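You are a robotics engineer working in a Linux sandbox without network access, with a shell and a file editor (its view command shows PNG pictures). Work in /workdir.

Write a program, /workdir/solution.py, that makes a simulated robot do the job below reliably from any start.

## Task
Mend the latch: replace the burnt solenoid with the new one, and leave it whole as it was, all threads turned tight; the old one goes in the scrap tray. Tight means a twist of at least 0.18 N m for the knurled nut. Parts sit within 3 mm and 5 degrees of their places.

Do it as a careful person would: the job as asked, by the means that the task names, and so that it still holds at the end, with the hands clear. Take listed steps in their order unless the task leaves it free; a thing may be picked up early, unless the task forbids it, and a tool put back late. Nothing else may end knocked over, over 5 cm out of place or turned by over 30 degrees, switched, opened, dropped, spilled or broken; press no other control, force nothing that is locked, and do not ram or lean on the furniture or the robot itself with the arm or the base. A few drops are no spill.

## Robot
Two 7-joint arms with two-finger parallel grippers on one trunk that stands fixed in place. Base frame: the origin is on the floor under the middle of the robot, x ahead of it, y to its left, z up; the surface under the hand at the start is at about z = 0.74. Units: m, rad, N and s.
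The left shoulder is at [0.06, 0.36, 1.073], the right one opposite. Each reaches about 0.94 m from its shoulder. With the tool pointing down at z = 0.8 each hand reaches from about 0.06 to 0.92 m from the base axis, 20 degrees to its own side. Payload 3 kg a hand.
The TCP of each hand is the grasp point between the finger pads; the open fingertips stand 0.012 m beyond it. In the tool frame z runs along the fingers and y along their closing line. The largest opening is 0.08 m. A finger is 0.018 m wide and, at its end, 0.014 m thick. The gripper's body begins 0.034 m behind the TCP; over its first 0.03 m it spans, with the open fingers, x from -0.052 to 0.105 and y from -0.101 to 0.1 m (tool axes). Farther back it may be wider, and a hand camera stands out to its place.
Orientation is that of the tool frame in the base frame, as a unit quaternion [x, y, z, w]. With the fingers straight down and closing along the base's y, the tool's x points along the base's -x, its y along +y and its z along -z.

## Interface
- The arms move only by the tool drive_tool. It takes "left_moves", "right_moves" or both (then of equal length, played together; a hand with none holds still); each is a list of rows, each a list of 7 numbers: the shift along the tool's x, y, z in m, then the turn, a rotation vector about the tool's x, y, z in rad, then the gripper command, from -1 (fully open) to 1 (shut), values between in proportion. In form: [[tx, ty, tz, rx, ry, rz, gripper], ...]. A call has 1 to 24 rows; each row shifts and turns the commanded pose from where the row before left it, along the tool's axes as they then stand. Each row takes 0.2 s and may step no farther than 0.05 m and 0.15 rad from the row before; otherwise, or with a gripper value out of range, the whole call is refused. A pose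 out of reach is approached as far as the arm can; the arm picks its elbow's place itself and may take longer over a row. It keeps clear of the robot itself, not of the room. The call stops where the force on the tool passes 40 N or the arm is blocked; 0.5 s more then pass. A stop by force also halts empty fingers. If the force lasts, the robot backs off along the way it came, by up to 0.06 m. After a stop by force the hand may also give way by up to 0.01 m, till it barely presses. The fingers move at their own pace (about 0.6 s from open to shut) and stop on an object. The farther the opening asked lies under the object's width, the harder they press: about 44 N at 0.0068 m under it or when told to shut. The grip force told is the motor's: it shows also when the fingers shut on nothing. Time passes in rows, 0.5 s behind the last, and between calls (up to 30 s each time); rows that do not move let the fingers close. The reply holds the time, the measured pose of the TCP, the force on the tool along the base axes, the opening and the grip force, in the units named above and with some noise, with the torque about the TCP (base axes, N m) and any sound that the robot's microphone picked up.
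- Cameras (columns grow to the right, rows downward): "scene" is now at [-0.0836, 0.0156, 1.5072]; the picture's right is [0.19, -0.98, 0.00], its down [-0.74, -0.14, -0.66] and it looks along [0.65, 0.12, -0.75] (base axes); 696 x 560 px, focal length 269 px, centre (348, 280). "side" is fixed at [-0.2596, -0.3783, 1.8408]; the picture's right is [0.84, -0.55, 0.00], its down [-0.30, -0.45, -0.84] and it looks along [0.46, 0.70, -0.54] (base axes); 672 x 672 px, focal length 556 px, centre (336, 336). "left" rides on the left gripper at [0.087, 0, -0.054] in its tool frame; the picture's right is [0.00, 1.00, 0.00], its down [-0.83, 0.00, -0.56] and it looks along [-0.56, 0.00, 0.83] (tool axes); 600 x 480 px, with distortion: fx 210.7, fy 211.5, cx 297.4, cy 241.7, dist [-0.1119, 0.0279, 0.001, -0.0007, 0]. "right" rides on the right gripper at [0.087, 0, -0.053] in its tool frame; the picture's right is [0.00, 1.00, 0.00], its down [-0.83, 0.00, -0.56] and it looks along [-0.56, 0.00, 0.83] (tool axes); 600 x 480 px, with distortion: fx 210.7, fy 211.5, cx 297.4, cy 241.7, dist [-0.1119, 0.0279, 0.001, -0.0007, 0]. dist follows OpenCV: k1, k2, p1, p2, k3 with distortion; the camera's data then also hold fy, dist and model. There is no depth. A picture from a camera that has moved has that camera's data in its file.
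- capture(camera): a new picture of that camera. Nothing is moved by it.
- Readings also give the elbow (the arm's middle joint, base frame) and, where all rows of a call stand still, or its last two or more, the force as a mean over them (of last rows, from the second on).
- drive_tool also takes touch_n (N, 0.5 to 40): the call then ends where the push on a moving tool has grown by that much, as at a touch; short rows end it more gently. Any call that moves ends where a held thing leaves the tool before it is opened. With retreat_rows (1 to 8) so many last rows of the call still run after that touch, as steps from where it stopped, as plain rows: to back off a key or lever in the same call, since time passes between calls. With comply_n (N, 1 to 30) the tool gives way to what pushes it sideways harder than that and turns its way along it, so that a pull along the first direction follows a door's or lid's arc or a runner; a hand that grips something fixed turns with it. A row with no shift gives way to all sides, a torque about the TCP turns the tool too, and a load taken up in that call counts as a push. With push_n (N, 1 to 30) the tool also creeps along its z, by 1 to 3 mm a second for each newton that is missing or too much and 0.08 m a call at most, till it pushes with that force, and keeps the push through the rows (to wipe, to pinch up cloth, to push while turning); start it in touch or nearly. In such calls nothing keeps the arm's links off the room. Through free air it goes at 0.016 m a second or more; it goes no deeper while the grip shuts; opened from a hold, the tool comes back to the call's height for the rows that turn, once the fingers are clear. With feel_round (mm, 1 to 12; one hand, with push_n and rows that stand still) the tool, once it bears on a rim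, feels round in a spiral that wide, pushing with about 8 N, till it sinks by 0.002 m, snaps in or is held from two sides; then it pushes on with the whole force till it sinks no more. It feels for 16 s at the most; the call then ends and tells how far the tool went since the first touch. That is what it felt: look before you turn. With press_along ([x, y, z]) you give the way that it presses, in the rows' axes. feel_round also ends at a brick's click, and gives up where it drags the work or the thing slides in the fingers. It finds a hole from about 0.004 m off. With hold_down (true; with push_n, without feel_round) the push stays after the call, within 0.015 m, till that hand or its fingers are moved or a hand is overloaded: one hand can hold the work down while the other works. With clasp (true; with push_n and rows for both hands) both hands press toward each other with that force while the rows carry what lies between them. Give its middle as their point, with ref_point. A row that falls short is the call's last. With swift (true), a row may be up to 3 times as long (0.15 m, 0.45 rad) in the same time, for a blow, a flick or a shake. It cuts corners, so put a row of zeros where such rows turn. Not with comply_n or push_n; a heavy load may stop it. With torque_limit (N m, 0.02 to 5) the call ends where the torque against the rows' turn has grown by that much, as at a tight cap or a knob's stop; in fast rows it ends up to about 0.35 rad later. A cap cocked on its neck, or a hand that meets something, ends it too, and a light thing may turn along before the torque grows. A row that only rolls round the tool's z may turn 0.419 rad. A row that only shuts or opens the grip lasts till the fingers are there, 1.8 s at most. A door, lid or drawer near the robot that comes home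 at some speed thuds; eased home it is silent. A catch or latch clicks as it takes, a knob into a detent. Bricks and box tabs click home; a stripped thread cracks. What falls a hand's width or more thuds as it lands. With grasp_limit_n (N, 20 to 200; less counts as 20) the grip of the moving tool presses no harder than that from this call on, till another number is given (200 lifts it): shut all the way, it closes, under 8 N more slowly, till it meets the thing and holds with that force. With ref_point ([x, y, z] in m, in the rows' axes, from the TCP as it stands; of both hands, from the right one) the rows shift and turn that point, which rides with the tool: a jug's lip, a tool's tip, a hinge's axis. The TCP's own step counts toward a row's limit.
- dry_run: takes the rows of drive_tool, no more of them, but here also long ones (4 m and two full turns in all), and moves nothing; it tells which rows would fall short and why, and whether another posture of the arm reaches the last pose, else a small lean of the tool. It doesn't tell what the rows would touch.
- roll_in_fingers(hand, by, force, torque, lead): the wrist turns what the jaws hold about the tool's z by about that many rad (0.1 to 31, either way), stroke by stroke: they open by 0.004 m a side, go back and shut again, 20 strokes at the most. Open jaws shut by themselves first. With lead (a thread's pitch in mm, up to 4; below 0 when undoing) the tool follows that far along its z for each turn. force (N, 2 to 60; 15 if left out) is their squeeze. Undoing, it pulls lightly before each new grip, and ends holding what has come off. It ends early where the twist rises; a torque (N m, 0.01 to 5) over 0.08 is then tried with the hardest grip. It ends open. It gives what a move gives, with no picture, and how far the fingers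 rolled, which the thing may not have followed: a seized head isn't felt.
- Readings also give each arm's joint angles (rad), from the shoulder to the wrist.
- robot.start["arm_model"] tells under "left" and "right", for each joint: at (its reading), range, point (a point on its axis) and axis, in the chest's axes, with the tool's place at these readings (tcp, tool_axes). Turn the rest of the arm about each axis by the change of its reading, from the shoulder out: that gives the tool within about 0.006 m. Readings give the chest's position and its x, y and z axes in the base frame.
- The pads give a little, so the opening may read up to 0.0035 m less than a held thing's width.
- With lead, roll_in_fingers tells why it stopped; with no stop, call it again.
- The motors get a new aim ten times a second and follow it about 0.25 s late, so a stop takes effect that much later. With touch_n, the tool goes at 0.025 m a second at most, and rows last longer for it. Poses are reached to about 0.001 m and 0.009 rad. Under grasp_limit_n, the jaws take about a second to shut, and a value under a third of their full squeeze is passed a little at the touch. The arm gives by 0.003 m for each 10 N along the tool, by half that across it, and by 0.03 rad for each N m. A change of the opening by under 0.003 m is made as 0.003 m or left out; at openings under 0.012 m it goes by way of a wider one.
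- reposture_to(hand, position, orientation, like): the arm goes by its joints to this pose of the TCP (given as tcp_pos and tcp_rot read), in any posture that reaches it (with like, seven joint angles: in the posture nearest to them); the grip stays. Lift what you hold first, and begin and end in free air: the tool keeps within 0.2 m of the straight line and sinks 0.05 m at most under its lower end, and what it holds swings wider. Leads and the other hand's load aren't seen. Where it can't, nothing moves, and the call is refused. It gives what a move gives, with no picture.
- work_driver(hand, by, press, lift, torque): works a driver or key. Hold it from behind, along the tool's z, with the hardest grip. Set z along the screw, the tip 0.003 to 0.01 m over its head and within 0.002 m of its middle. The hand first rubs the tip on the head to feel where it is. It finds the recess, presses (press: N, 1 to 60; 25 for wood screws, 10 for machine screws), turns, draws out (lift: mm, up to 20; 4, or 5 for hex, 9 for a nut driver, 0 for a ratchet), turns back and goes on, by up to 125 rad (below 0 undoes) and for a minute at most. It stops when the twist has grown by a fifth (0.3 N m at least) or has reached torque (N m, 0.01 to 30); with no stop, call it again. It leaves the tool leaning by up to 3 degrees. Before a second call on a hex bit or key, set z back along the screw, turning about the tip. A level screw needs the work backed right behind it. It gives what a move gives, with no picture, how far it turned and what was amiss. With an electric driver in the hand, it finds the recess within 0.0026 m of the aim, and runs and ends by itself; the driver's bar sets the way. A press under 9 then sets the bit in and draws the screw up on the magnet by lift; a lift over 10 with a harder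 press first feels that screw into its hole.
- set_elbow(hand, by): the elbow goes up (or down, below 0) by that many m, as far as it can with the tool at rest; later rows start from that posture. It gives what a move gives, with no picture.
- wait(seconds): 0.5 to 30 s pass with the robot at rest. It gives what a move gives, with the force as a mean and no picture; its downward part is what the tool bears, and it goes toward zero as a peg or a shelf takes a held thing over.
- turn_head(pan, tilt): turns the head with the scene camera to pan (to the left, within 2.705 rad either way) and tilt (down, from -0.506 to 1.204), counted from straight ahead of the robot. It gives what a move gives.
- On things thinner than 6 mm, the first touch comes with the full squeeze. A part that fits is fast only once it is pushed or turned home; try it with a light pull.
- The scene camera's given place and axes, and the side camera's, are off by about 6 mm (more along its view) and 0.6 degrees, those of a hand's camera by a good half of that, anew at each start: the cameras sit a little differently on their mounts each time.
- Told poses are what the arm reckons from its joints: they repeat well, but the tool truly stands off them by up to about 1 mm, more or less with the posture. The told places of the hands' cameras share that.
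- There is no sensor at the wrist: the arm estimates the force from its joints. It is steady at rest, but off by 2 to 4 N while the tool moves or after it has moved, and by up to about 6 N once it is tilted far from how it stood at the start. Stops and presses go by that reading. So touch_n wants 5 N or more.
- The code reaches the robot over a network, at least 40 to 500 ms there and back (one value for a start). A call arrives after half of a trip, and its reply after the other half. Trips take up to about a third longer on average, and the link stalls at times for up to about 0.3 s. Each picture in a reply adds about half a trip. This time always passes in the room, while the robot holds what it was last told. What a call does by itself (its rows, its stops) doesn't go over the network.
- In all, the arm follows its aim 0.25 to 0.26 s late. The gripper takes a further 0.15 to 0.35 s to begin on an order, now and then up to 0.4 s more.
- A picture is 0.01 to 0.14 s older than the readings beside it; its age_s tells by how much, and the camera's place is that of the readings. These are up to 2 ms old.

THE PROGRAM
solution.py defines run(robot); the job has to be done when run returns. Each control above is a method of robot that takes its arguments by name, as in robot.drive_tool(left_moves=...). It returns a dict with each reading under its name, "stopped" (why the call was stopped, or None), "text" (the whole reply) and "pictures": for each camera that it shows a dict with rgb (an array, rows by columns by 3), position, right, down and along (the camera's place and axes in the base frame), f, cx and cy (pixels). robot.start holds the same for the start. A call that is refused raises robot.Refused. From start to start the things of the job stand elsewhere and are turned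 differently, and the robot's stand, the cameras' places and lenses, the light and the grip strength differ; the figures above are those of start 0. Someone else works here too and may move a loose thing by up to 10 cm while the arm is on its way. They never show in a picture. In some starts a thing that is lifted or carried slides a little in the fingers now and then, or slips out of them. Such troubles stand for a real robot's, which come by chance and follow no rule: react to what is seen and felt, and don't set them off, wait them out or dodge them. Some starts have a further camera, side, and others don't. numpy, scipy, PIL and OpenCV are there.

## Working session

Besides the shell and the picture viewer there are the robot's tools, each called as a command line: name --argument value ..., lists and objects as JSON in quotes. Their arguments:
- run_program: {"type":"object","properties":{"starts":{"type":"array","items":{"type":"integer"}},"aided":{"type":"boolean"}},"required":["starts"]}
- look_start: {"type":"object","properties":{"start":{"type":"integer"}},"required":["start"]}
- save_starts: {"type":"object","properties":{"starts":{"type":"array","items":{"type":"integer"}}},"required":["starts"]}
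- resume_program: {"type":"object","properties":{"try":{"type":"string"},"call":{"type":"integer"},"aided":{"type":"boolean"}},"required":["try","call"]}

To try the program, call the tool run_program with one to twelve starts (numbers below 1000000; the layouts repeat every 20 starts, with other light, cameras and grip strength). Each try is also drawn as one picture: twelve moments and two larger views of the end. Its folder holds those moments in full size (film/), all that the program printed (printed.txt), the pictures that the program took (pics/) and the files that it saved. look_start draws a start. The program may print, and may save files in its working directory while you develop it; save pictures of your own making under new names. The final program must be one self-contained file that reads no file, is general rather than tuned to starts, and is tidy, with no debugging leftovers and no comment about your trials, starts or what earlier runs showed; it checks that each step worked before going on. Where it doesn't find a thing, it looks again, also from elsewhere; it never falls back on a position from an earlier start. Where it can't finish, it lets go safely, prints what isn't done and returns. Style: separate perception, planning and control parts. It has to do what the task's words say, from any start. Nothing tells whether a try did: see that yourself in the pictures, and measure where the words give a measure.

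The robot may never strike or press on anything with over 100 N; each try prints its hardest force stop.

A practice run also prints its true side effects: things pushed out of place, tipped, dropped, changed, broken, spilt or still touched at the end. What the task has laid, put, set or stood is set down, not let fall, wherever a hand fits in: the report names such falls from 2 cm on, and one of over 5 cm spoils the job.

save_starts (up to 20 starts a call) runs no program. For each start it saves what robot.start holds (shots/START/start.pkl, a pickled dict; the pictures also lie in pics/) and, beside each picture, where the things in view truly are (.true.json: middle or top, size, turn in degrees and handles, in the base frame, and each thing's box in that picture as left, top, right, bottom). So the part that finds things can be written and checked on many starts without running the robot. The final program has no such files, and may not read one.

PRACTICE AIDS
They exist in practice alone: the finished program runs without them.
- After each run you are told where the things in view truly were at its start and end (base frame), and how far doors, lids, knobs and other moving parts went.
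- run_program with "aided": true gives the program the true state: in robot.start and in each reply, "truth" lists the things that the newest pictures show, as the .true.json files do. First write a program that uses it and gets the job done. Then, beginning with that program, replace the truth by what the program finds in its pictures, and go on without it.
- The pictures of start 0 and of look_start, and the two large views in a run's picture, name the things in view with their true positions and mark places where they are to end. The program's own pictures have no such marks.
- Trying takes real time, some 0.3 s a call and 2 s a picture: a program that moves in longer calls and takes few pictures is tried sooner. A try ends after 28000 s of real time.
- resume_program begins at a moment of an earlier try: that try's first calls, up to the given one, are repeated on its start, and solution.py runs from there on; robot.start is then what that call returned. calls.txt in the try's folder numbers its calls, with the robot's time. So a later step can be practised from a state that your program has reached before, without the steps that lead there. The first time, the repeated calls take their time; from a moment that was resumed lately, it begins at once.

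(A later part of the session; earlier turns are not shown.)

```bash
cd /workdir && cat src/c_see.py src/c_see2.py
```

```text
# ---------------------------------------------------------------------------
# Perception
# ---------------------------------------------------------------------------

# How each colour stands out, as weights on red, green and blue. Where two colours
# meet, the one listed first shows the edge.
CONTRAST = {"blue": (-0.6, -0.4, 1.0), "green": (-0.6, 1.0, -0.4), "red": (1.0, -0.5, -0.5),
            "brass": (0.7, 0.3, -1.0), "black": (-0.3, -0.4, -0.3), "brown": (-0.2, -0.4, -0.4), "dark": (-0.4, -0.4, -0.2)}
VIVID = ("blue", "green", "red")


class View:
    """A picture with its camera. Colours are scaled so that the table is about (1, 1, 1)."""

    def __init__(self, picture, mount=np.eye(4), camera_to_hand=None, opening=0.08):
        self.told = camera_pose(picture)
        self.pose = self.told @ mount
        self.hand = None if camera_to_hand is None else self.told @ camera_to_hand
        self.hides = [] if self.hand is None else placed(hand_solids(opening), self.hand)
        self.focal = np.array([picture["f"], picture.get("fy", picture["f"])], float)
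        self.centre = np.array([picture["cx"], picture["cy"]], float)
        self.dist = np.array(picture.get("dist", np.zeros(5)), float)
        image = np.asarray(picture["rgb"], np.float32)
        some = image[::4, ::4].reshape(-1, 3)
        pale = some[some.min(axis=1) >= np.median(some.min(axis=1))]
        self.image = image / np.maximum(np.median(pale, axis=0), 1.0)
        self.size = np.array(image.shape[1::-1])

    @property
    def eye(self):
        return self.pose[:3, 3]

    def pixels(self, points, pose=None):
        """Where points show; those far off the axis or behind the camera go out of the picture."""
        local = apply(np.linalg.inv(self.pose if pose is None else pose), points)
        x, y = (local[..., k] / np.maximum(local[..., 2], 1e-4) for k in (0, 1))
        k1, k2, p1, p2, k3 = self.dist
        r = np.minimum(x * x + y * y, 6.0)
        gain = 1 + r * (k1 + r * (k2 + r * k3))
        bent = np.stack([x * gain + 2 * p1 * x * y + p2 * (r + 2 * x * x),
                         y * gain + 2 * p2 * x * y + p1 * (r + 2 * y * y)], axis=-1)
        return bent * self.focal + self.centre

    def shows(self, pixels, border=3):
        return np.all((pixels > border) & (pixels < self.size - 1 - border), axis=-1)

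    def on_level(self, pixels, z):
        """The points at height z that pixels show; those above the horizon come to lie far away."""
        matrix = np.array([[self.focal[0], 0, self.centre[0]], [0, self.focal[1], self.centre[1]], [0, 0, 1]])
        flat = cv2.undistortPoints(np.array(pixels, float)[:, None], matrix, self.dist)[:, 0]
        rays = np.c_[flat, np.ones(len(flat))] @ self.pose[:3, :3].T
        return self.eye + rays * (z - self.eye[2]) / np.minimum(rays[:, 2:], -0.01)

    def colours(self, pixels):
        """The picture's colours at an array of pixels."""
        where = np.moveaxis(pixels[..., ::-1], -1, 0)
        return np.stack([ndimage.map_coordinates(self.image[..., k], where, order=1, mode="nearest")
                         for k in range(3)], axis=-1)

    def first_hit(self, scene, points):
        """On the ray to each point: the first colour met, and the share of the way at which it is met."""
        scene = list(scene) + self.hides
        shares = [np.full(len(points), 1e9)]
        for solid, pose in scene:
            shares.append(solid.entry(apply(np.linalg.inv(pose), self.eye), (points - self.eye) @ pose[:3, :3]))
        names = np.array(["table"] + [solid.colour for solid, _ in scene])
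        return names[np.argmin(shares, axis=0)], np.min(shares, axis=0)


def camera_pose(picture):
    pose = np.eye(4)
    pose[:3, :3] = Rotation.from_matrix(np.c_[picture["right"], picture["down"], picture["along"]]).as_matrix()
    pose[:3, 3] = picture["position"]
    return pose


def looks(colour, rgb):
    """Which of an array of table-scaled colours pass for the named one."""
    red, green, blue = np.moveaxis(rgb, -1, 0)
    light = rgb.max(axis=-1)
    if colour == "blue":
        return (blue - red > 0.36 * light + 0.025) & (blue - green > 0.17 * light + 0.012)
    if colour == "green":
        return (green - red > 0.22 * light + 0.03) & (green - blue > 0.10 * light + 0.02)
    if colour == "red":
        return (red - green > 0.36 * light + 0.03) & (green - blue < 0.19 * (red - blue))
    if colour == "brown":
        return ((red - green > 0.08 * light + 0.003) & (red - green < 0.36 * light + 0.03) & (light < 0.65)
                & ~looks("brass", rgb))
    if colour == "brass":
        return (green - blue > 0.25 * light + 0.03) & (red > green)
    if colour == "black":
        return (light < 0.45) & (light - rgb.min(axis=-1) < 0.1)
    return (light > 0.42) & (light - rgb.min(axis=-1) < 0.2 * light)


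def blobs(view, part, z=TABLE):
    """Rough poses (score, pose) for each patch of the part's colour that has its outline, best first."""
    corners = part.solids[0].corners
    mask = looks(part.colour, cv2.GaussianBlur(view.image, (0, 0), 0.8))
    contours, _ = cv2.findContours(mask.astype(np.uint8), cv2.RETR_LIST, cv2.CHAIN_APPROX_NONE)
    found = []
    for contour in contours:
        if cv2.contourArea(contour, oriented=True) > -12:
            continue
        rim = np.concatenate([contour[:, 0] + step for step in ((0.5, 0), (-0.5, 0), (0, 0.5), (0, -0.5))])
        patch = cv2.convexHull(rim.astype(np.float32))
        area, middle = polygon_measures(patch)
        spot = view.on_level([middle], z + part.height / 2)[0]
        if cv2.contourArea(contour) < 0.4 * area:
            continue
        best = (0.0, None)
        for angle in np.arange(0, np.pi, np.pi / 24) if part.long else [0.0]:
            pose = shift(spot[0], spot[1], z, rz=angle)
            shape = cv2.convexHull(view.pixels(apply(pose, corners)).astype(np.float32))
            size, centre = polygon_measures(shape)
            if not 0.3 < area / max(size, 1e-6) < 3:
                break
            common = cv2.intersectConvexConvex(patch, (shape + middle - centre).astype(np.float32))[0]
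            score = common / (area + size - common)
            if best[0] < score <= 1:
                pose[:2, 3] += (spot - view.on_level([centre], z + part.height / 2)[0])[:2]
                best = (score, pose)
        if best[1] is not None:
            found.append(best)
    return sorted(found, key=lambda pair: -pair[0])


def polygon_measures(polygon):
    moments = cv2.moments(polygon)
    area = max(moments["m00"], 1e-9)
    return area, np.array([moments["m10"], moments["m01"]]) / area


def expected_edges(view, scene, around):
    """The scene's visible colour edges: points, pixels, normals in the picture, contrast along them."""
    points, along = [], []
    for solid, pose in scene:
        rim, directions = solid.outline(apply(np.linalg.inv(pose), view.eye))
        points.append(apply(pose, rim))
        along.append(directions @ pose[:3, :3].T)
    points, along = np.concatenate(points), np.concatenate(along)
    rays = points - view.eye
    reach = np.linalg.norm(rays, axis=1, keepdims=True)
    aside = np.cross(rays, along)
    aside *= 1.5 * reach / view.focal[0] / np.maximum(np.linalg.norm(aside, axis=1, keepdims=True), 1e-9)
    everything = list(scene) + list(around)
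    ahead, behind = (view.first_hit(everything, points + sign * aside)[0] for sign in (1, -1))
    bare = view.first_hit(everything, points)[1] > 1 - 0.0004 / reach[:, 0]
    contrast = np.zeros((len(points), 3))
    for colour, weights in reversed(CONTRAST.items()):
        usable = (ahead != behind) & (((ahead != "hand") & (behind != "hand")) | (colour in VIVID))
        contrast[usable & (ahead == colour)] = weights
        contrast[usable & (behind == colour)] = np.negative(weights)
    pixels = view.pixels(points)
    keep = bare & contrast.any(axis=1) & view.shows(pixels, 8)
    points, along, aside, pixels, contrast = (a[keep] for a in (points, along, aside, pixels, contrast))
    normals = (view.pixels(points + 1e-4 * along) - pixels)[:, ::-1] * (1, -1)
    normals *= np.sign(np.sum(normals * (view.pixels(points + aside) - pixels), axis=1, keepdims=True))
    return points, pixels, normals / np.maximum(np.linalg.norm(normals, axis=1, keepdims=True), 1e-12), contrast


def match_edges(view, scene, around, span):
    """Looks for each expected edge within span pixels: points, found pixels, normals, number expected."""
    points, pixels, normals, contrast = expected_edges(view, scene, around)
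    steps = np.arange(-span - 2, span + 2.01, 0.5)
    tangents = normals[:, ::-1] * (1, -1)
    grid = (pixels[:, None, None] + steps[:, None, None] * normals[:, None, None]
            + np.array([-1.0, 0.0, 1.0])[:, None] * tangents[:, None, None])
    profile = np.einsum("nskc,nc->ns", view.colours(grid), contrast) / 3
    slope = 2 * ndimage.gaussian_filter1d(profile, 1.6, axis=1, order=1, mode="nearest")
    peak = np.argmax((slope * (1 - 0.3 * (steps / span) ** 2))[:, 4:-4], axis=1) + 4
    rows = np.arange(len(peak))
    for _ in range(2):
        peak += np.argmax(np.stack([slope[rows, peak + k] for k in (-1, 0, 1)]), axis=0) - 1
    before, top, after = (slope[rows, peak + k] for k in (-1, 0, 1))
    offset = steps[peak] + 0.25 * (before - after) / np.minimum(before - 2 * top + after, -1e-9)
    good = (top > 0.02) & (top >= before) & (top >= after)
    return points[good], (pixels + offset[:, None] * normals)[good], normals[good], len(points)


@dataclass
class Fit:
    pose: np.ndarray
    mount: np.ndarray     # the correction of the camera's told pose
    support: float        # the share of the expected edges that the pictures show


def fit(views, scene, pose, slack, around=(), mount_slack=(0,) * 6, spans=(12, 6, 3, 2)):
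    """Fits the pose of a scene, given in its own frame, to the edges in the views.

    slack and mount_slack tell how far the scene and the camera's mount may be off, along
    and about their own axes; the views are left with the corrected mount.
    """
    scale = np.array([*slack, *mount_slack], float)
    free = np.flatnonzero(scale)
    cameras = [view.pose for view in views]
    state = np.zeros(12)

    def misses(state, matches):
        body, mount = pose @ shift(*state[:6]), shift(*state[6:])
        return np.concatenate([np.sum((view.pixels(apply(body, points), camera @ mount) - pixels) * normals, axis=1)
                               for view, camera, (points, pixels, normals) in zip(views, cameras, matches)])

    for span in spans:
        body = pose @ shift(*state[:6])
        matches, expected = [], 0
        for view in views:
            points, pixels, normals, count = match_edges(view, [(s, body @ p) for s, p in scene], around, span)
            matches.append((apply(np.linalg.inv(body), points), pixels, normals))
            expected += count
        miss = misses(state, matches)
        slopes = np.stack([(misses(state + 1e-3 * scale * np.eye(12)[k], matches) - miss) * 1e3 for k in free], 1)
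        step = np.zeros(len(free))
        for tolerance in np.geomspace(span, max(0.15 * span, 0.5), 6):
            weighted = slopes.T / (1 + ((miss + slopes @ step) / tolerance) ** 2)
            step = -np.linalg.solve(weighted @ slopes + np.eye(len(free)), weighted @ miss + state[free] / scale[free])
        state[free] += step * scale[free]
        for view, camera in zip(views, cameras):
            view.pose = camera @ shift(*state[6:])
    close = np.count_nonzero(abs(misses(state, matches)) < 1.2)
    return Fit(pose @ shift(*state[:6]), np.linalg.inv(views[0].told) @ views[0].pose, close / max(expected, 12))


class Bench:
    """What a picture from high up tells of the table: its outline, and what else stands on it."""

    CELL = 0.005

    def __init__(self, view, latch, known):
        xs = latch[0, 3] + np.arange(-0.3, 0.5, self.CELL)
        ys = latch[1, 3] + np.arange(-0.55, 0.45, self.CELL)
        points = np.array(box(xs, ys, (TABLE,)))
        shape = len(xs), len(ys)
        places = points[:, :2].reshape(*shape, 2)
        pixels = view.pixels(points)
        rgb = view.colours(pixels).reshape(*shape, 3)
        met = view.first_hit(known, points)[0].reshape(shape)
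        seen = view.shows(pixels).reshape(shape) & (met != "hand")
        bare = seen & looks("table", rgb)
        other = seen & ~bare & ~ndimage.binary_dilation(seen & (met != "table"), iterations=4)

        printed = (other & ndimage.binary_fill_holes(bare | ~seen & (met == "hand"))
                   & (looks("green", rgb) | looks("black", rgb)) & (places[..., 0] > latch[0, 3] + 0.08))
        self.leaflet = leaflet_body(view, places[ndimage.binary_opening(printed, np.ones((2, 2)))], xs[-1])

        steepness = np.hypot(*np.gradient(ndimage.gaussian_filter(np.log(rgb.mean(axis=-1) + 0.05), 0.7)))
        before = apply(np.linalg.inv(self.leaflet[1]), points)[:, 0].reshape(shape) < 0
        labels, _ = ndimage.label(bare & before & (steepness < 0.06))
        if not labels.any():
            raise Trouble("the table does not show")
        self.edges = ConvexHull(places[labels == np.argmax(np.bincount(labels[labels > 0]))]).equations

        inside = self.inset(points).reshape(shape) > 0.02
        labels, count = ndimage.label(ndimage.binary_opening(other & inside, iterations=2))
        heaps = [places[labels == k] for k in range(1, count + 1)]
        self.heaps = [(Solid("other", [(*p, z) for p in heap for z in (TABLE, TABLE + 0.06)], 1.0), np.eye(4))
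                      for heap in heaps if len(heap) > 150]

    def inset(self, points):
        """How far points lie within the table's outline."""
        return -(points[..., :2] @ self.edges[:, :2].T + self.edges[:, 2]).max(axis=-1)

    def allows(self, view, pose):
        """Whether what a view seems to show at this pose is on the table, and not the leaflet's print."""
        middle = apply(pose, [(0, 0, 0.012)])
        beyond = apply(np.linalg.inv(self.leaflet[1]), middle)[0, 0]
        return (self.inset(middle)[0] > -0.03 - max(beyond, 0) and beyond < 0.12
                and view.first_hit([self.leaflet], middle)[0][0] != "other")


def leaflet_body(view, marks, farthest):
    """The space taken by the leaflet, which leans back from the table; marks are where its print seems to lie."""
    best = (-1.0, shift(farthest, 0, TABLE), 1.0)
    for angle in np.radians(np.arange(-35, 35.1, 1.5)) if len(marks) > 20 else ():
        turn = shift(z=TABLE, rz=angle)
        depth, side = (marks @ turn[:2, :2]).T
        ends = np.percentile(side[depth < depth.min() + 0.12], (2, 98))
        depths = depth.min() + np.arange(-0.1, 0.005, 0.002)
        middle = ends.mean()
        lines = apply(turn, box(depths, middle + np.linspace(-0.15, 0.15, 31), (0,)))
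        light = np.log(view.colours(view.pixels(lines)).mean(axis=-1) + 0.05).reshape(len(depths), -1)
        step = abs(np.median(light[2:] - light[:-2], axis=1))
        if step.max() > best[0]:
            foot = depths[np.argmax(step > 0.7 * step.max())]
            best = (step.max(), turn @ shift(foot, middle), max(0.26, np.ptp(ends) / 2 + 0.04))
    _, pose, half = best
    return Solid("other", box((0.0, 1.0), (-half, half), (-0.005,)) + box((0.19, 1.0), (-half, half), (0.27,)), 9.0), pose


def depth_in(body, points):
    """How deep points lie in a placed solid; below zero, about how far they are from it."""
    solid, pose = body
    return -(apply(np.linalg.inv(pose), points) @ solid.planes[:, :3].T + solid.planes[:, 3]).max(axis=-1)


@cache
def skin(part, count=400):
    """Points spread evenly over a part's bare surface, their normals, and the solid that each lies on."""
    hulls = [ConvexHull(solid.corners) for solid in part.solids]
    faces = np.concatenate([hull.points[hull.simplices] for hull in hulls])
    areas = np.linalg.norm(np.cross(faces[:, 1] - faces[:, 0], faces[:, 2] - faces[:, 0]), axis=1)
    chosen = np.searchsorted(np.cumsum(areas) / areas.sum(), (np.arange(count) + 0.5) / count)
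    points = np.einsum("nk,nkd->nd", np.random.default_rng(0).dirichlet(np.ones(3), count), faces[chosen])
    normals = np.concatenate([hull.equations[:, :3] for hull in hulls])[chosen]
    solids = np.concatenate([[k] * len(hull.simplices) for k, hull in enumerate(hulls)])[chosen]
    bare = np.all([depth_in(body, points + out * normals) < 0 for body in placed(part.solids, np.eye(4))
                   for out in (0.001, 0.002, 0.003)], axis=0)
    return points[bare], normals[bare], solids[bare]


def colour_share(view, part, pose, around=()):
    """The share of the part's main colour that shows where it should, were the part at this pose."""
    points, normals, solids = skin(part)
    points = apply(pose, points)
    rays = view.eye - points
    facing = np.sum(rays * (normals @ pose[:3, :3].T), axis=1) > 0.4 * np.linalg.norm(rays, axis=1)
    pixels = view.pixels(points)
    seen = facing & (solids == 0) & view.shows(pixels) & (view.first_hit(around, points)[1] > 0.99)
    return float(looks(part.colour, view.colours(pixels[seen])).mean()) if seen.sum() > 8 else 0.0


def facing_like(part, pose, other):
    """The pose, or the same with the part's ends swapped: whichever points more like the other."""
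    return pose if pose[:3, 0] @ other[:3, 0] >= 0 else part.turned(pose, rz=np.pi)


def sight(view, part, guess, around, bench):
    """The pose of a part that stands upright in view, at the guess or elsewhere, or None."""
    model = placed(part.solids, np.eye(4))
    rough = [pose for score, pose in blobs(view, part) if score > 0.35 and bench.allows(view, pose)]
    best, found = 0.5, None
    for pose in [guess] + rough[:3]:
        trial = fit([view], model, pose, (0.01, 0.01, 0, 0, 0, 0.2 * part.long), around)
        if trial.support > best and colour_share(view, part, trial.pose, around) > 0.3:
            best, found = trial.support + 0.05, facing_like(part, trial.pose, guess)
    return found


def in_fingers(view, part, offset, around, resting):
    """The pose of a held part in the hand's frame, or None.

    While it rests it may stand anywhere between the pads; once lifted it may sink and tip.
    """
    slack = (0.006, 0.002, 0, 0, 0, 0.01 * part.long) if resting else (0, 0, 0.006, 0, 0.1 * part.long, 0)
    fits = [fit([view], placed(part.solids, offset), view.hand @ shift(z=-sunk), slack, around)
            for sunk in ((0,) if resting else (0, 0.008, 0.016))]
    found = max(fits, key=lambda trial: trial.support)
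    return np.linalg.inv(view.hand) @ found.pose @ offset if found.support > 0.45 else None


def plunger_signs(view, pose):
    """How strongly a rod shows off the back and the front end of an upright solenoid."""
    signs = []
    for end in (-1, 1):
        points = box(end * np.linspace(0.024, 0.031, 8), np.linspace(-0.005, 0.005, 21), (0.012,))
        points = apply(pose, points)
        light = view.colours(view.pixels(points)).mean(axis=-1).reshape(8, 21)
        bare = (view.first_hit(placed(NEW.solids, pose), points)[1] > 1).reshape(8, 21).all(axis=1)
        sides = np.stack([light[:, :2].mean(axis=1), light[:, -2:].mean(axis=1)])[..., None]
        ridge = np.maximum(np.maximum(light - sides.max(axis=0), sides.min(axis=0) - light), 0)
        signs.append(np.median(ridge[bare, 4:-4], axis=0).max() if bare.sum() >= 3 else 0.0)
    return signs


def plunger_ahead(views, pose):
    """An upright solenoid's pose with its x toward the plunger, or None where the views leave that open."""
    back, front = np.sum([plunger_signs(view, pose) for view in views], axis=0)
    if max(back, front) < max(0.12, 2.5 * min(back, front)):
        return None
    return pose if front > back else NEW.turned(pose, rz=np.pi)


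def hole_sign(views, pose):
    """How plainly the stud's hole shows in the top of a cover at this pose; below zero if the face is blank."""
    sign = 0.0
    for view in views:
        centre, ring = (looks("green", view.colours(view.pixels(apply(pose, drum(radius, *[COVER.height] * 2))))).mean()
                        for radius in (0.0015, 0.009))
        ray = view.eye - apply(pose, (0, 0, COVER.height))
        sign += max(ray @ pose[:3, 2], 0) / np.linalg.norm(ray) * (ring - centre - 0.3)
    return sign


def levelled(part, pose):
    """The pose, made exactly flat on the table if it is nearly so."""
    axis = np.argmax(abs(pose[2, :3]))
    up, middle = pose[:3, axis] * np.sign(pose[2, axis]), part.middle(pose)
    angle, turn = np.arccos(min(up[2], 1.0)), np.cross(up, (0, 0, 1))
    flat = shift(*middle, *turn * angle / max(np.linalg.norm(turn), 1e-9)) @ shift(*-middle) @ pose
    above = part.lowest(flat) - TABLE
    return shift(z=-above) @ flat if angle < 0.1 and abs(above) < 0.003 else pose


def sits(part, pose, seat):
    """Whether a pose is that of the seat. The nut may stand anywhere on its stud."""
    above = pose[2, 3] - seat[2, 3]
    return (apart(pose, seat) < 0.0025 and lean(pose) < 0.08 and -0.003 < above < (0.008 if part is NUT else 0.003)
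            and (not part.long or abs(np.sin(heading(pose) - heading(seat))) < 0.07))


def filled(view, tray):
    """Whether something of a solenoid's size hides the tray's floor."""
    points = apply(tray, box(np.linspace(-0.04, 0.04, 21), np.linspace(-0.028, 0.028, 15), (0.02,)))
    red, green, _ = view.colours(view.pixels(points)).T
    return np.mean(red - green < 0.3 * red) > 0.1
```

```bash
cd /workdir && cat src/c_see3.py; cat ed.py show.sh v.py dbg.py t12.py t13.py; cat src/x_common.py src/x_drop.py
```

```text
class Clues:
    """What a view tells for (up to 1) and against (down to -1) each of a part's solids being at a point."""

    STEP = 3      # pixels between the rays that are cast on what is known

    def __init__(self, view, part, around, bench):
        self.view = view
        coarse = tuple(view.size[::-1] // self.STEP)
        ground = view.on_level(np.indices(coarse)[::-1].reshape(2, -1).T * self.STEP + self.STEP // 2, TABLE)
        met, share = view.first_hit(around, ground)
        foreign = (view.first_hit([bench.leaflet] + bench.heaps, ground)[0] == "other") | (bench.inset(ground) < 0)
        alike = (met == "table") & foreign | np.isin(met, ("dark", "brown")) & (part is NUT)
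        self.depth, weight = (cv2.resize(values.reshape(coarse).astype(np.float32), view.size, None, 0, 0, cv2.INTER_NEAREST)
                              for values in (share * np.linalg.norm(ground - view.eye, axis=1), np.where(alike, 0.15, 1)))
        rgb = cv2.GaussianBlur(view.image, (0, 0), 0.8)
        if part.colour not in VIVID:
            weight *= np.clip(2.5 - 6.0 * rgb.min(axis=-1), 0.2, 1)
        own = {solid.colour: looks(solid.colour, rgb) for solid in part.solids if solid.colour != "steel"}
        against = np.clip(3.0 * rgb.max(axis=-1) - 0.3, 0, 1)
        coloured = np.any(list(own.values()), axis=0)
        signs = {colour: np.where(shows, weight, -against * ~coloured) for colour, shows in own.items()}
        maps = [signs.get(solid.colour, -1.0 * coloured) for solid in part.solids] + [weight * coloured]
        self.maps = np.array([cv2.GaussianBlur(np.float32(signs), (0, 0), 1.0) for signs in maps])

    def at(self, points, solids):
        """The clues at points, and whether they are in sight."""
        pixels = self.view.pixels(points)
        columns, rows = np.moveaxis(np.clip(pixels + 0.5, 0, self.view.size - 1).astype(int), -1, 0)
        seen = self.view.shows(pixels) & (np.linalg.norm(points - self.view.eye, axis=-1) < self.depth[rows, columns] + 0.004)
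        return seen * self.maps[solids, rows, columns], seen


class Study:
    """Views from several sides, searched for a part that may lie any way up."""

    CELL = 0.005

    def __init__(self, views, part, around, bench):
        self.views, self.part, self.around, self.bench = views, part, around, bench
        self.clues = [Clues(view, part, around, bench) for view in views]

    def spots(self, centre, reach):
        """Points where the views agree on something of the part's colour, the likeliest first."""
        offsets = np.arange(-reach, reach, self.CELL)
        grid = np.stack(np.meshgrid(centre[0] + offsets, centre[1] + offsets, TABLE + np.arange(0.01, 0.07, 0.01)), -1)
        blur = (self.part.width / 3 / self.CELL,) * 2 + (0,)
        signs, seen = np.array([clues.at(grid, -1) for clues in self.clues]).swapaxes(0, 1)
        strength = (sum(np.sqrt(ndimage.gaussian_filter(sign, blur)) for sign in signs)
                    / np.maximum(ndimage.gaussian_filter(seen.sum(axis=0), blur), 3))
        points = grid[strength > 0.1]
        free = [depth_in(body, points) < 0 for body in self.around if body[0] is not LATCH_RIM]
        strength[strength > 0.1] *= np.all(free + [self.bench.inset(points) > -0.03,
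                                                   depth_in(self.bench.leaflet, points) < 0.02], axis=0)
        window = (int(1.5 * self.part.length / self.CELL),) * 2 + (5,)
        peaks = (strength > 0.1) & (strength == ndimage.maximum_filter(strength, window))
        merit = strength[peaks] - np.linalg.norm(grid[peaks][:, :2] - centre[:2], axis=1)
        return grid[peaks][np.argsort(-merit)]

    def agreement(self, middles, turns):
        """For the part at each of many poses: how much speaks for it, and how much could."""
        points, normals, solids = skin(self.part)
        matrices = turns.as_matrix().swapaxes(1, 2)
        points, normals = (points - (0, 0, self.part.height / 2)) @ matrices + middles[:, None], normals @ matrices
        score = most = 0
        for clues in self.clues:
            rays = clues.view.eye - points
            facing = np.maximum(np.sum(rays * normals, axis=-1), 0) / np.linalg.norm(rays, axis=-1) ** 3
            signs, seen = clues.at(points, solids)
            score, most = score + np.sum(facing * signs, axis=1), most + np.sum(facing * seen * (solids == 0), axis=1)
        sunk = np.maximum(TABLE - 0.001 - points[..., 2].min(axis=1), 0)
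        return score - 50 * most * sunk + 0.03 * most * matrices[:, 2, 2] * (self.part is NEW), most

    def rough_pose(self, spot):
        """The pose that agrees best with the views, bred from many about a spot, and how well it agrees."""
        rng = np.random.default_rng(0)
        quarters = Rotation.create_group("O")
        turns = Rotation.from_quat(rng.normal(size=(600, 4)))
        middles = spot + rng.normal(0, 0.1 * self.part.length, (600, 3))
        score, most = self.agreement(middles, turns)
        for keep, spread in zip(np.geomspace(50, 5, 20).astype(int), np.geomspace(1, 0.05, 20)):
            parents = np.repeat(np.argsort(-score)[:keep], 300 // keep).reshape(keep, -1)
            noise = rng.normal(0, spread, (*parents.shape, 6)) * (rng.random((*parents.shape, 6)) < 0.6)
            flips = rng.integers(0, len(quarters), parents.shape) * (rng.random(parents.shape) < 0.2)
            noise[:, 0] = flips[:, 0] = 0
            noise, flips = noise.reshape(-1, 6), quarters[flips.ravel()] * quarters[0].inv()
            turns = turns[parents.ravel()] * Rotation.from_rotvec(0.3 * noise[:, 3:]) * flips
            middles = middles[parents.ravel()] + 0.15 * self.part.length * noise[:, :3]
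            score, most = self.agreement(middles, turns)
            best = np.argmax(score.reshape(keep, -1), axis=1) + parents.shape[1] * np.arange(keep)
            turns, middles, score, most = turns[best], middles[best], score[best], most[best]
        k = np.argmax(score)
        return shift(*middles[k], *turns[k].as_rotvec()) @ shift(z=-self.part.height / 2), score[k] / max(most[k], 100)

    def find(self, centre):
        """The part's pose if the views show it near a point, else None."""
        model = placed(self.part.solids, np.eye(4))
        best, pose = 1.0, None
        for spot in self.spots(centre, 0.14)[:4]:
            rough, share = self.rough_pose(spot)
            found = fit(self.views, model, rough, (0.003,) * 3 + (0.1,) * 3, self.around, spans=(5, 3, 2))
            merit = found.support + min(share, 0.7)
            if share > 0.2 and found.support > 0.4 and merit > best:
                best, pose = merit, found.pose
            if best > 1.2:
                break
        return None if pose is None else levelled(self.part, self.right_way_up(pose))

    def right_way_up(self, pose):
        """Of the poses that have the same outline, the true one; where it does not matter, the handiest."""
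        part = self.part
        if part is NUT:
            return part.turned(pose, rz=np.arctan2(pose[2, 1], pose[2, 0]))
        if part is COVER:
            return max(pose, part.turned(pose, rx=np.pi), key=lambda turned: hole_sign(self.views, turned))
        return pose if part is NEW else min((part.turned(pose, rx=k * np.pi / 2) for k in range(4)), key=lean)


def sub(path,a,b,cnt=1):
    path='src/'+path; s=open(path).read(); assert a in s,(path,a); open(path,'w').write(s.replace(a,b) if cnt==0 else s.replace(a,b,cnt))
#!/bin/bash
# show.sh run start from_pattern [n]
awk -v p="$3" '$0~p{f=1} f' runs/$1_start$2/log.txt | sed -e 's/stopped in row \([0-9]*\) ([a-z]* hand): the force on the tool changed.*/TOUCH/' -e 's/, /,/g' | cut -c1-${W:-200} | head -${4:-200}
# v.py run start cols scale n1 n2 ...
import sys
from dbg import *
L=loadlog(sys.argv[1],int(sys.argv[2])); sc=float(sys.argv[4])
ims=[]
for n in sys.argv[5:]:
    v=logview(L,int(n)); v.hides=[]; im=draw(v,[],sc=1); im=cv2.resize(im,(int(600*sc),int(480*sc)),interpolation=cv2.INTER_CUBIC if sc>1 else cv2.INTER_AREA); cv2.putText(im,n,(5,20),0,0.7,(0,255,255),2); ims.append(im)
sheet(ims,int(sys.argv[3]))
from core import *
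import pickle
def draw(view,scene,around=(),span=3,sc=2,crop=None,gain=150):
    im=np.clip(255*(np.clip(view.image*gain/255,0,1))**0.75,0,255).astype(np.uint8)[:,:,::-1]
    im=cv2.resize(im,None,fx=sc,fy=sc,interpolation=cv2.INTER_CUBIC)
    P=lambda p:tuple(np.round((np.array(p)+0.5)*sc*16-8).astype(int).tolist())
    for s,pose in view.hides:
        pts,_=Solid('x',s.corners,0.002).outline(apply(np.linalg.inv(pose),view.eye))
        for p in view.pixels(apply(pose,pts)): cv2.circle(im,P(p),8,(255,128,0),-1,cv2.LINE_AA,4)
    if scene:
        pts,px,n,c=expected_edges(view,scene,around)
        for p in px: cv2.circle(im,P(p),12,(0,255,255),-1,cv2.LINE_AA,4)
        pts,px,n,c=match_edges(view,scene,around,span)
        for p in px: cv2.circle(im,P(p),10,(255,0,255),-1,cv2.LINE_AA,4)
    if crop: im=im[crop[1]*sc:crop[3]*sc,crop[0]*sc:crop[2]*sc]
    return np.ascontiguousarray(im)
def sheet(ims,cols,path='tmp/a.png'):
    ims=list(ims)
    while len(ims)%cols: ims.append(ims[0]*0)
    cv2.imwrite(path,np.vstack([np.hstack(ims[i:i+cols]) for i in range(0,len(ims),cols)]))
def old(path,opening=0.08,mount=None):
    p=pickle.load(open(path,'rb'));T=np.eye(4);T[:3,:3]=p['R'];T[:3,3]=p['tcp']
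    v=View(p,placed(hand_solids(opening),T));v.tool=T;v.truth={x['name']:x for x in (p['truth'] or []) if 'centre' in x}
    if mount is not None: v.pose=v.told@mount
    return v
def ps(P): return str(np.round(P[:3,3]*1000,2))+' '+str(np.round(np.degrees(Rotation.from_matrix(P[:3,:3]).as_euler('xyz')),2))
def load(run,s): return pickle.load(open(f'runs/{run}_start{s}/data.pkl','rb'))
def mk(d,mount=np.eye(4)):
    v=View(d['pic'],mount,d['c2h'],d['opening']);v.truth={x['name']:x for x in (d.get('truth') or []) if 'centre' in x};return v
def true_pose(T,z=None):
    c=np.array(T['centre'],float);a=np.radians(T['yaw'])
    if 'solenoid' in T['name']: c[:2]+=0.006*np.array([np.cos(a),np.sin(a)]);a+=np.pi
    return shift(c[0],c[1],T['foot_top_z'][0] if z is None else z,rz=a)
def draw_bench(v,B,truth=None):
    im=draw(v,[],sc=1)
    xs,ys=np.meshgrid(np.arange(0.1,1.1,0.003),np.arange(-0.7,0.6,0.003));pts=np.stack([xs.ravel(),ys.ravel(),xs.ravel()*0+TABLE+0.001],1)
    def dots(m,c):
        px=v.pixels(pts[m]);px=px[v.shows(px)].round().astype(int);im[px[:,1],px[:,0]]=c
    dots(abs(B.inset(pts))<0.0015,(0,255,255));dots(abs(depth_in(B.leaflet,pts))<0.0015,(255,0,255))
    for h in B.heaps: dots(abs(depth_in(h,pts+[0,0,0.02]))<0.0015,(0,255,0))
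    return im
def loadlog(run,s):
    return pickle.load(open(f'runs/{run}_start{s}/log.pkl','rb'))
def logview(L,n,mount=np.eye(4)):
    start,log=L; name,k,e=log[n-1]; cam=k['camera']; p=dict(e['pictures'][cam]); p['rgb']=cv2.imdecode(p['png'],1)
    if cam=='scene': return View(p)
    class R: pass
    R.start=start; a=Arm(R,cam)
    op=[x[2][cam+'_opening'] for x in log[:n] if cam+'_opening' in x[2]][-1]
    v=View(p,mount,a.camera_to_hand,op); v.truth={x['name']:x for x in (e.get('truth') or []) if 'centre' in x}; return v
def pp(xyz,rpy): 
    P=shift(*(np.array(xyz)/1000)); P[:3,:3]=Rotation.from_euler('xyz',rpy,degrees=True).as_matrix(); return P
from cases import *
import time,sys
class B:
    def __init__(s,edges,lf):
        s.edges=edges; s.leaflet=(Solid("other", box((0.0, 1.0), (-.26,.26), (-0.005,)) + box((0.19, 1.0), (-.26,.26), (0.27,)), 9.0),lf); s.heaps=[]
    inset=Bench.inset
def scene_of(c):
    loose=[b for p,w in c['where'].items() if p not in (c['part'],'scrap tray') for b in placed(PARTS[p].solids,w)]
    return placed((*LATCH_BASE,LATCH_RIM),c['latch'])+loose
def allcases():
  for s in (3,8):
    cs=getcases('020',s); _,edges,lf=pickle.load(open(f'runs/020_start{s}/cases.pkl','rb')); bench=B(edges,lf)
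    for c in cs: yield c,bench
if __name__=='__main__':
    ims=[]; sel=eval(sys.argv[1])
    for c,bench in allcases():
        part=c['P']; t=c['truth'][c['part']]; t0=time.time(); views=[c['views'][i] for i in sel]
        around=scene_of(c); S=Study(views,part,around,bench); t1=time.time()
        sps=S.spots(np.array(t['centre'])+[0.03,0.02,0],0.13); t2=time.time()
        if not len(sps): print(c['id'],'no spot'); continue
        P,sc=S.rough_pose(sps[0]); t3=time.time()
        f=fit(views,placed(part.solids,np.eye(4)),P,(0.003,)*3+(0.1,)*3,around,spans=(5,3,2)); t4=time.time()
        tl=lambda P:np.degrees(np.arccos(P[2,2]))
        print(c['id'],part.name[:5],'spots',np.round(np.linalg.norm(sps-t["centre"],axis=1)*1e3)[:4],f'sc {sc:.2f} tilt {tl(P):.0f} {tl(f.pose):.1f} true {t["tilt"]} sup {f.support:.2f} d',np.round((part.middle(f.pose)-t['centre'])*1e3,1),'low %.1f'%(1e3*(part.lowest(f.pose)-t['foot_top_z'][0])),np.round([t1-t0,t2-t1,t3-t2],1))
        row=[]
        for v in views: row.append(crop(v,t['centre'],placed(part.solids,f.pose),around,r=40 if part is not COVER else 120,sc=3 if part is not COVER else 1))
        im=cv2.resize(np.hstack(row),None,fx=0.6,fy=0.6,interpolation=cv2.INTER_AREA); cv2.putText(im,c['id'],(2,14),0,0.5,(0,255,255),1); ims.append(im)
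    sheet(ims,3)
from t12 import *
import core
_r=Study.rough_pose
def rp(s,spot):
    r=_r(s,spot); print('      share %.2f'%r[1],end=''); return r
Study.rough_pose=rp
_f=core.fit
def ff(*a,**k):
    r=_f(*a,**k); print(' sup %.2f'%r.support,end=''); return r
core.fit=ff
for c,bench in allcases():
    part=c['P']; t=c['truth'][c['part']]; views=c['views']; around=scene_of(c); t0=time.time(); S=Study(views,part,around,bench)
    P=S.find(np.array(t['centre'])+[0.03,0.02,0])
    if P is None: print(c['id'],'NONE'); continue
    print(' ',c['id'],part.name[:5],f'tilt {np.degrees(lean(P)):.1f} true {t["tilt"]} d',np.round((part.middle(P)-t['centre'])*1e3,1),'low %.1f'%(1e3*(part.lowest(P)-TABLE)),'%.1fs'%(time.time()-t0), [round(hole_sign(views,Q),2) for Q in (P,part.turned(P,rx=np.pi))] if part is COVER else '')

NAMES={NUT:'knurled nut',COVER:'latch cover',NEW:'solenoid',OLD:'burnt solenoid',TRAY:'scrap tray'}
def _truth(part):
    for n,k,e in reversed(_LOG):
        for x in e.get('truth') or []:
            if x['name']==NAMES[part] and 'centre' in x: return x
def _tp(x):
    c=np.array(x['centre'],float);a=np.radians(x['yaw'])
    if 'solenoid' in x['name']: c[:2]+=0.006*np.array([np.cos(a),np.sin(a)]);a+=np.pi
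    return shift(c[0],c[1],x['foot_top_z'][0],rz=a)

NAMES={NUT:'knurled nut',COVER:'latch cover',NEW:'solenoid',OLD:'burnt solenoid',TRAY:'scrap tray'}
def _truth(part):
    for n,k,e in reversed(_LOG):
        for x in e.get('truth') or []:
            if x['name']==NAMES[part] and 'centre' in x: return x
def _tp(x):
    c=np.array(x['centre'],float);a=np.radians(x['yaw'])
    if 'solenoid' in x['name']: c[:2]+=0.006*np.array([np.cos(a),np.sin(a)]);a+=np.pi
    return shift(c[0],c[1],x['foot_top_z'][0],rz=a)
def _run(robot):
    job=Job(robot); job.survey(); arm=job.right; say=robot.say
    rng=np.random.default_rng(int(job.latch[0,3]*1e4))
    cases=[]
    def study(part):
        arm.open(0.08)
        x=_truth(part)
        c=np.array(x['centre']); 
        job.travel(arm,with_wrist('right',shift(c[0],c[1],TABLE+0.2),-1.2),rest=1); arm.look(); hi=robot.n
        x=_truth(part); c=np.array(x['centre'])+[*rng.normal(0,0.005,2),0]
        if c[2]<0.73 or not comfortable('right',upright(shift(*c),1.5)): return False
        ns=[]
        for w in (-135,-45,45,135):
            H=cleared(with_wrist('right',shift(c[0],c[1],max(c[2],0.76)+(0.09 if part is COVER else 0.07)),np.radians(w)),hand_points(0.08),job.bodies())
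            arm.reach(upright(H,heading(arm.aim)),H,rest=1); arm.look(); ns.append(robot.n)
        cases.append(dict(part=part.name,hi=hi,ns=ns,truth={p.name:_truth(p) for p in NAMES},latch=job.latch,mount=arm.mount,seated=[p.name for p in job.seated],where={p.name:w for p,w in job.where.items()}))
        say('CASE',len(cases)-1,part.name,_truth(part))
        _pk.dump((cases,job.bench.edges,job.bench.leaflet[1]),open('cases.pkl','wb'))
        return True
    def grab(part):
        for k in range(3):
            x=_truth(part); P=_tp(x); foot,top=x['foot_top_z']
            H=at_height(P,max(top-0.002-0.003*k,foot+0.0145,0.7545))@shift(rz=np.pi/2*(k==2 or (k==1 and part is NUT)))
            if not comfortable('right',H): H=H@shift(rz=np.pi)
            arm.open(0.08 if part is COVER else 0.046)
            job.travel(arm,at_height(H,top+0.03)); arm.lower(H[2,3]); arm.close(40)
            if arm.opening>0.012:
                job.hold=Hold(arm,part,np.linalg.inv(arm.pose)@upright(P)); arm.move(at_height(arm.aim,0.835),speed=0.06)
                if arm.opening>0.012: return True
            job.hold=None; arm.open(0.05); arm.move(at_height(upright(arm.aim),0.85)); arm.look()
        return False
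    def drops(part,n,spots):
        for k in range(n):
            if not job.hold and not grab(part): return
            S=spots()@shift(z=0.06+part.grasp_z+rng.uniform(0,0.015))
            S=upright(S,heading(job.latch)+rng.normal(0,0.5) if part.long else heading(arm.aim))
            S=S@shift(rx=rng.normal(0,0.15),ry=rng.normal(0,0.15))
            job.hold=None
            arm.move(at_height(arm.aim,S[2,3]),S); arm.open(0.08); arm.move(at_height(upright(arm.aim),0.87))
            job.where.pop(part,None)
            if not study(part): return
        if grab(part):
            P={NUT:job.latch@shift(x=-0.2,y=0.06),COVER:job.latch@shift(x=-0.22,y=-0.04),OLD:job.latch@shift(y=0.09),NEW:job.latch@shift(x=-0.07,y=0.09)}[part]
            job.hold=None; arm.move(at_height(P,0.835)); arm.move(at_height(P,0.8)); arm.lower(0.75); arm.open(0.08); arm.rise(0.07); arm.look(); job.where[part]=_tp(_truth(part))
    def safe(f,*a):
        try: f(*a)
        except Trouble as e: say('TROUBLE',e); job.hold=None; arm.open(0.08); arm.move(at_height(upright(arm.pose),0.88))
    job.unscrew()
    safe(drops,NUT,6,lambda: job.latch@shift(x=rng.uniform(-0.075,0.02),y=rng.choice([-1,1])*rng.uniform(0.022,0.034)))
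    job.pick(COVER,'right',[job.seat(COVER)])
    safe(drops,COVER,6,lambda: job.latch@shift(x=rng.uniform(-0.05,0.02),y=rng.choice([-1,1])*rng.uniform(0.0,0.05)))
    job.pick(OLD,'right',[job.seat(OLD)])
    inl=lambda: job.latch@shift(x=rng.uniform(-0.075,-0.02),y=rng.uniform(-0.035,0.035),z=-0.018)
    safe(drops,OLD,5,inl)
    arm.look()
    safe(drops,NEW,6,inl)
```

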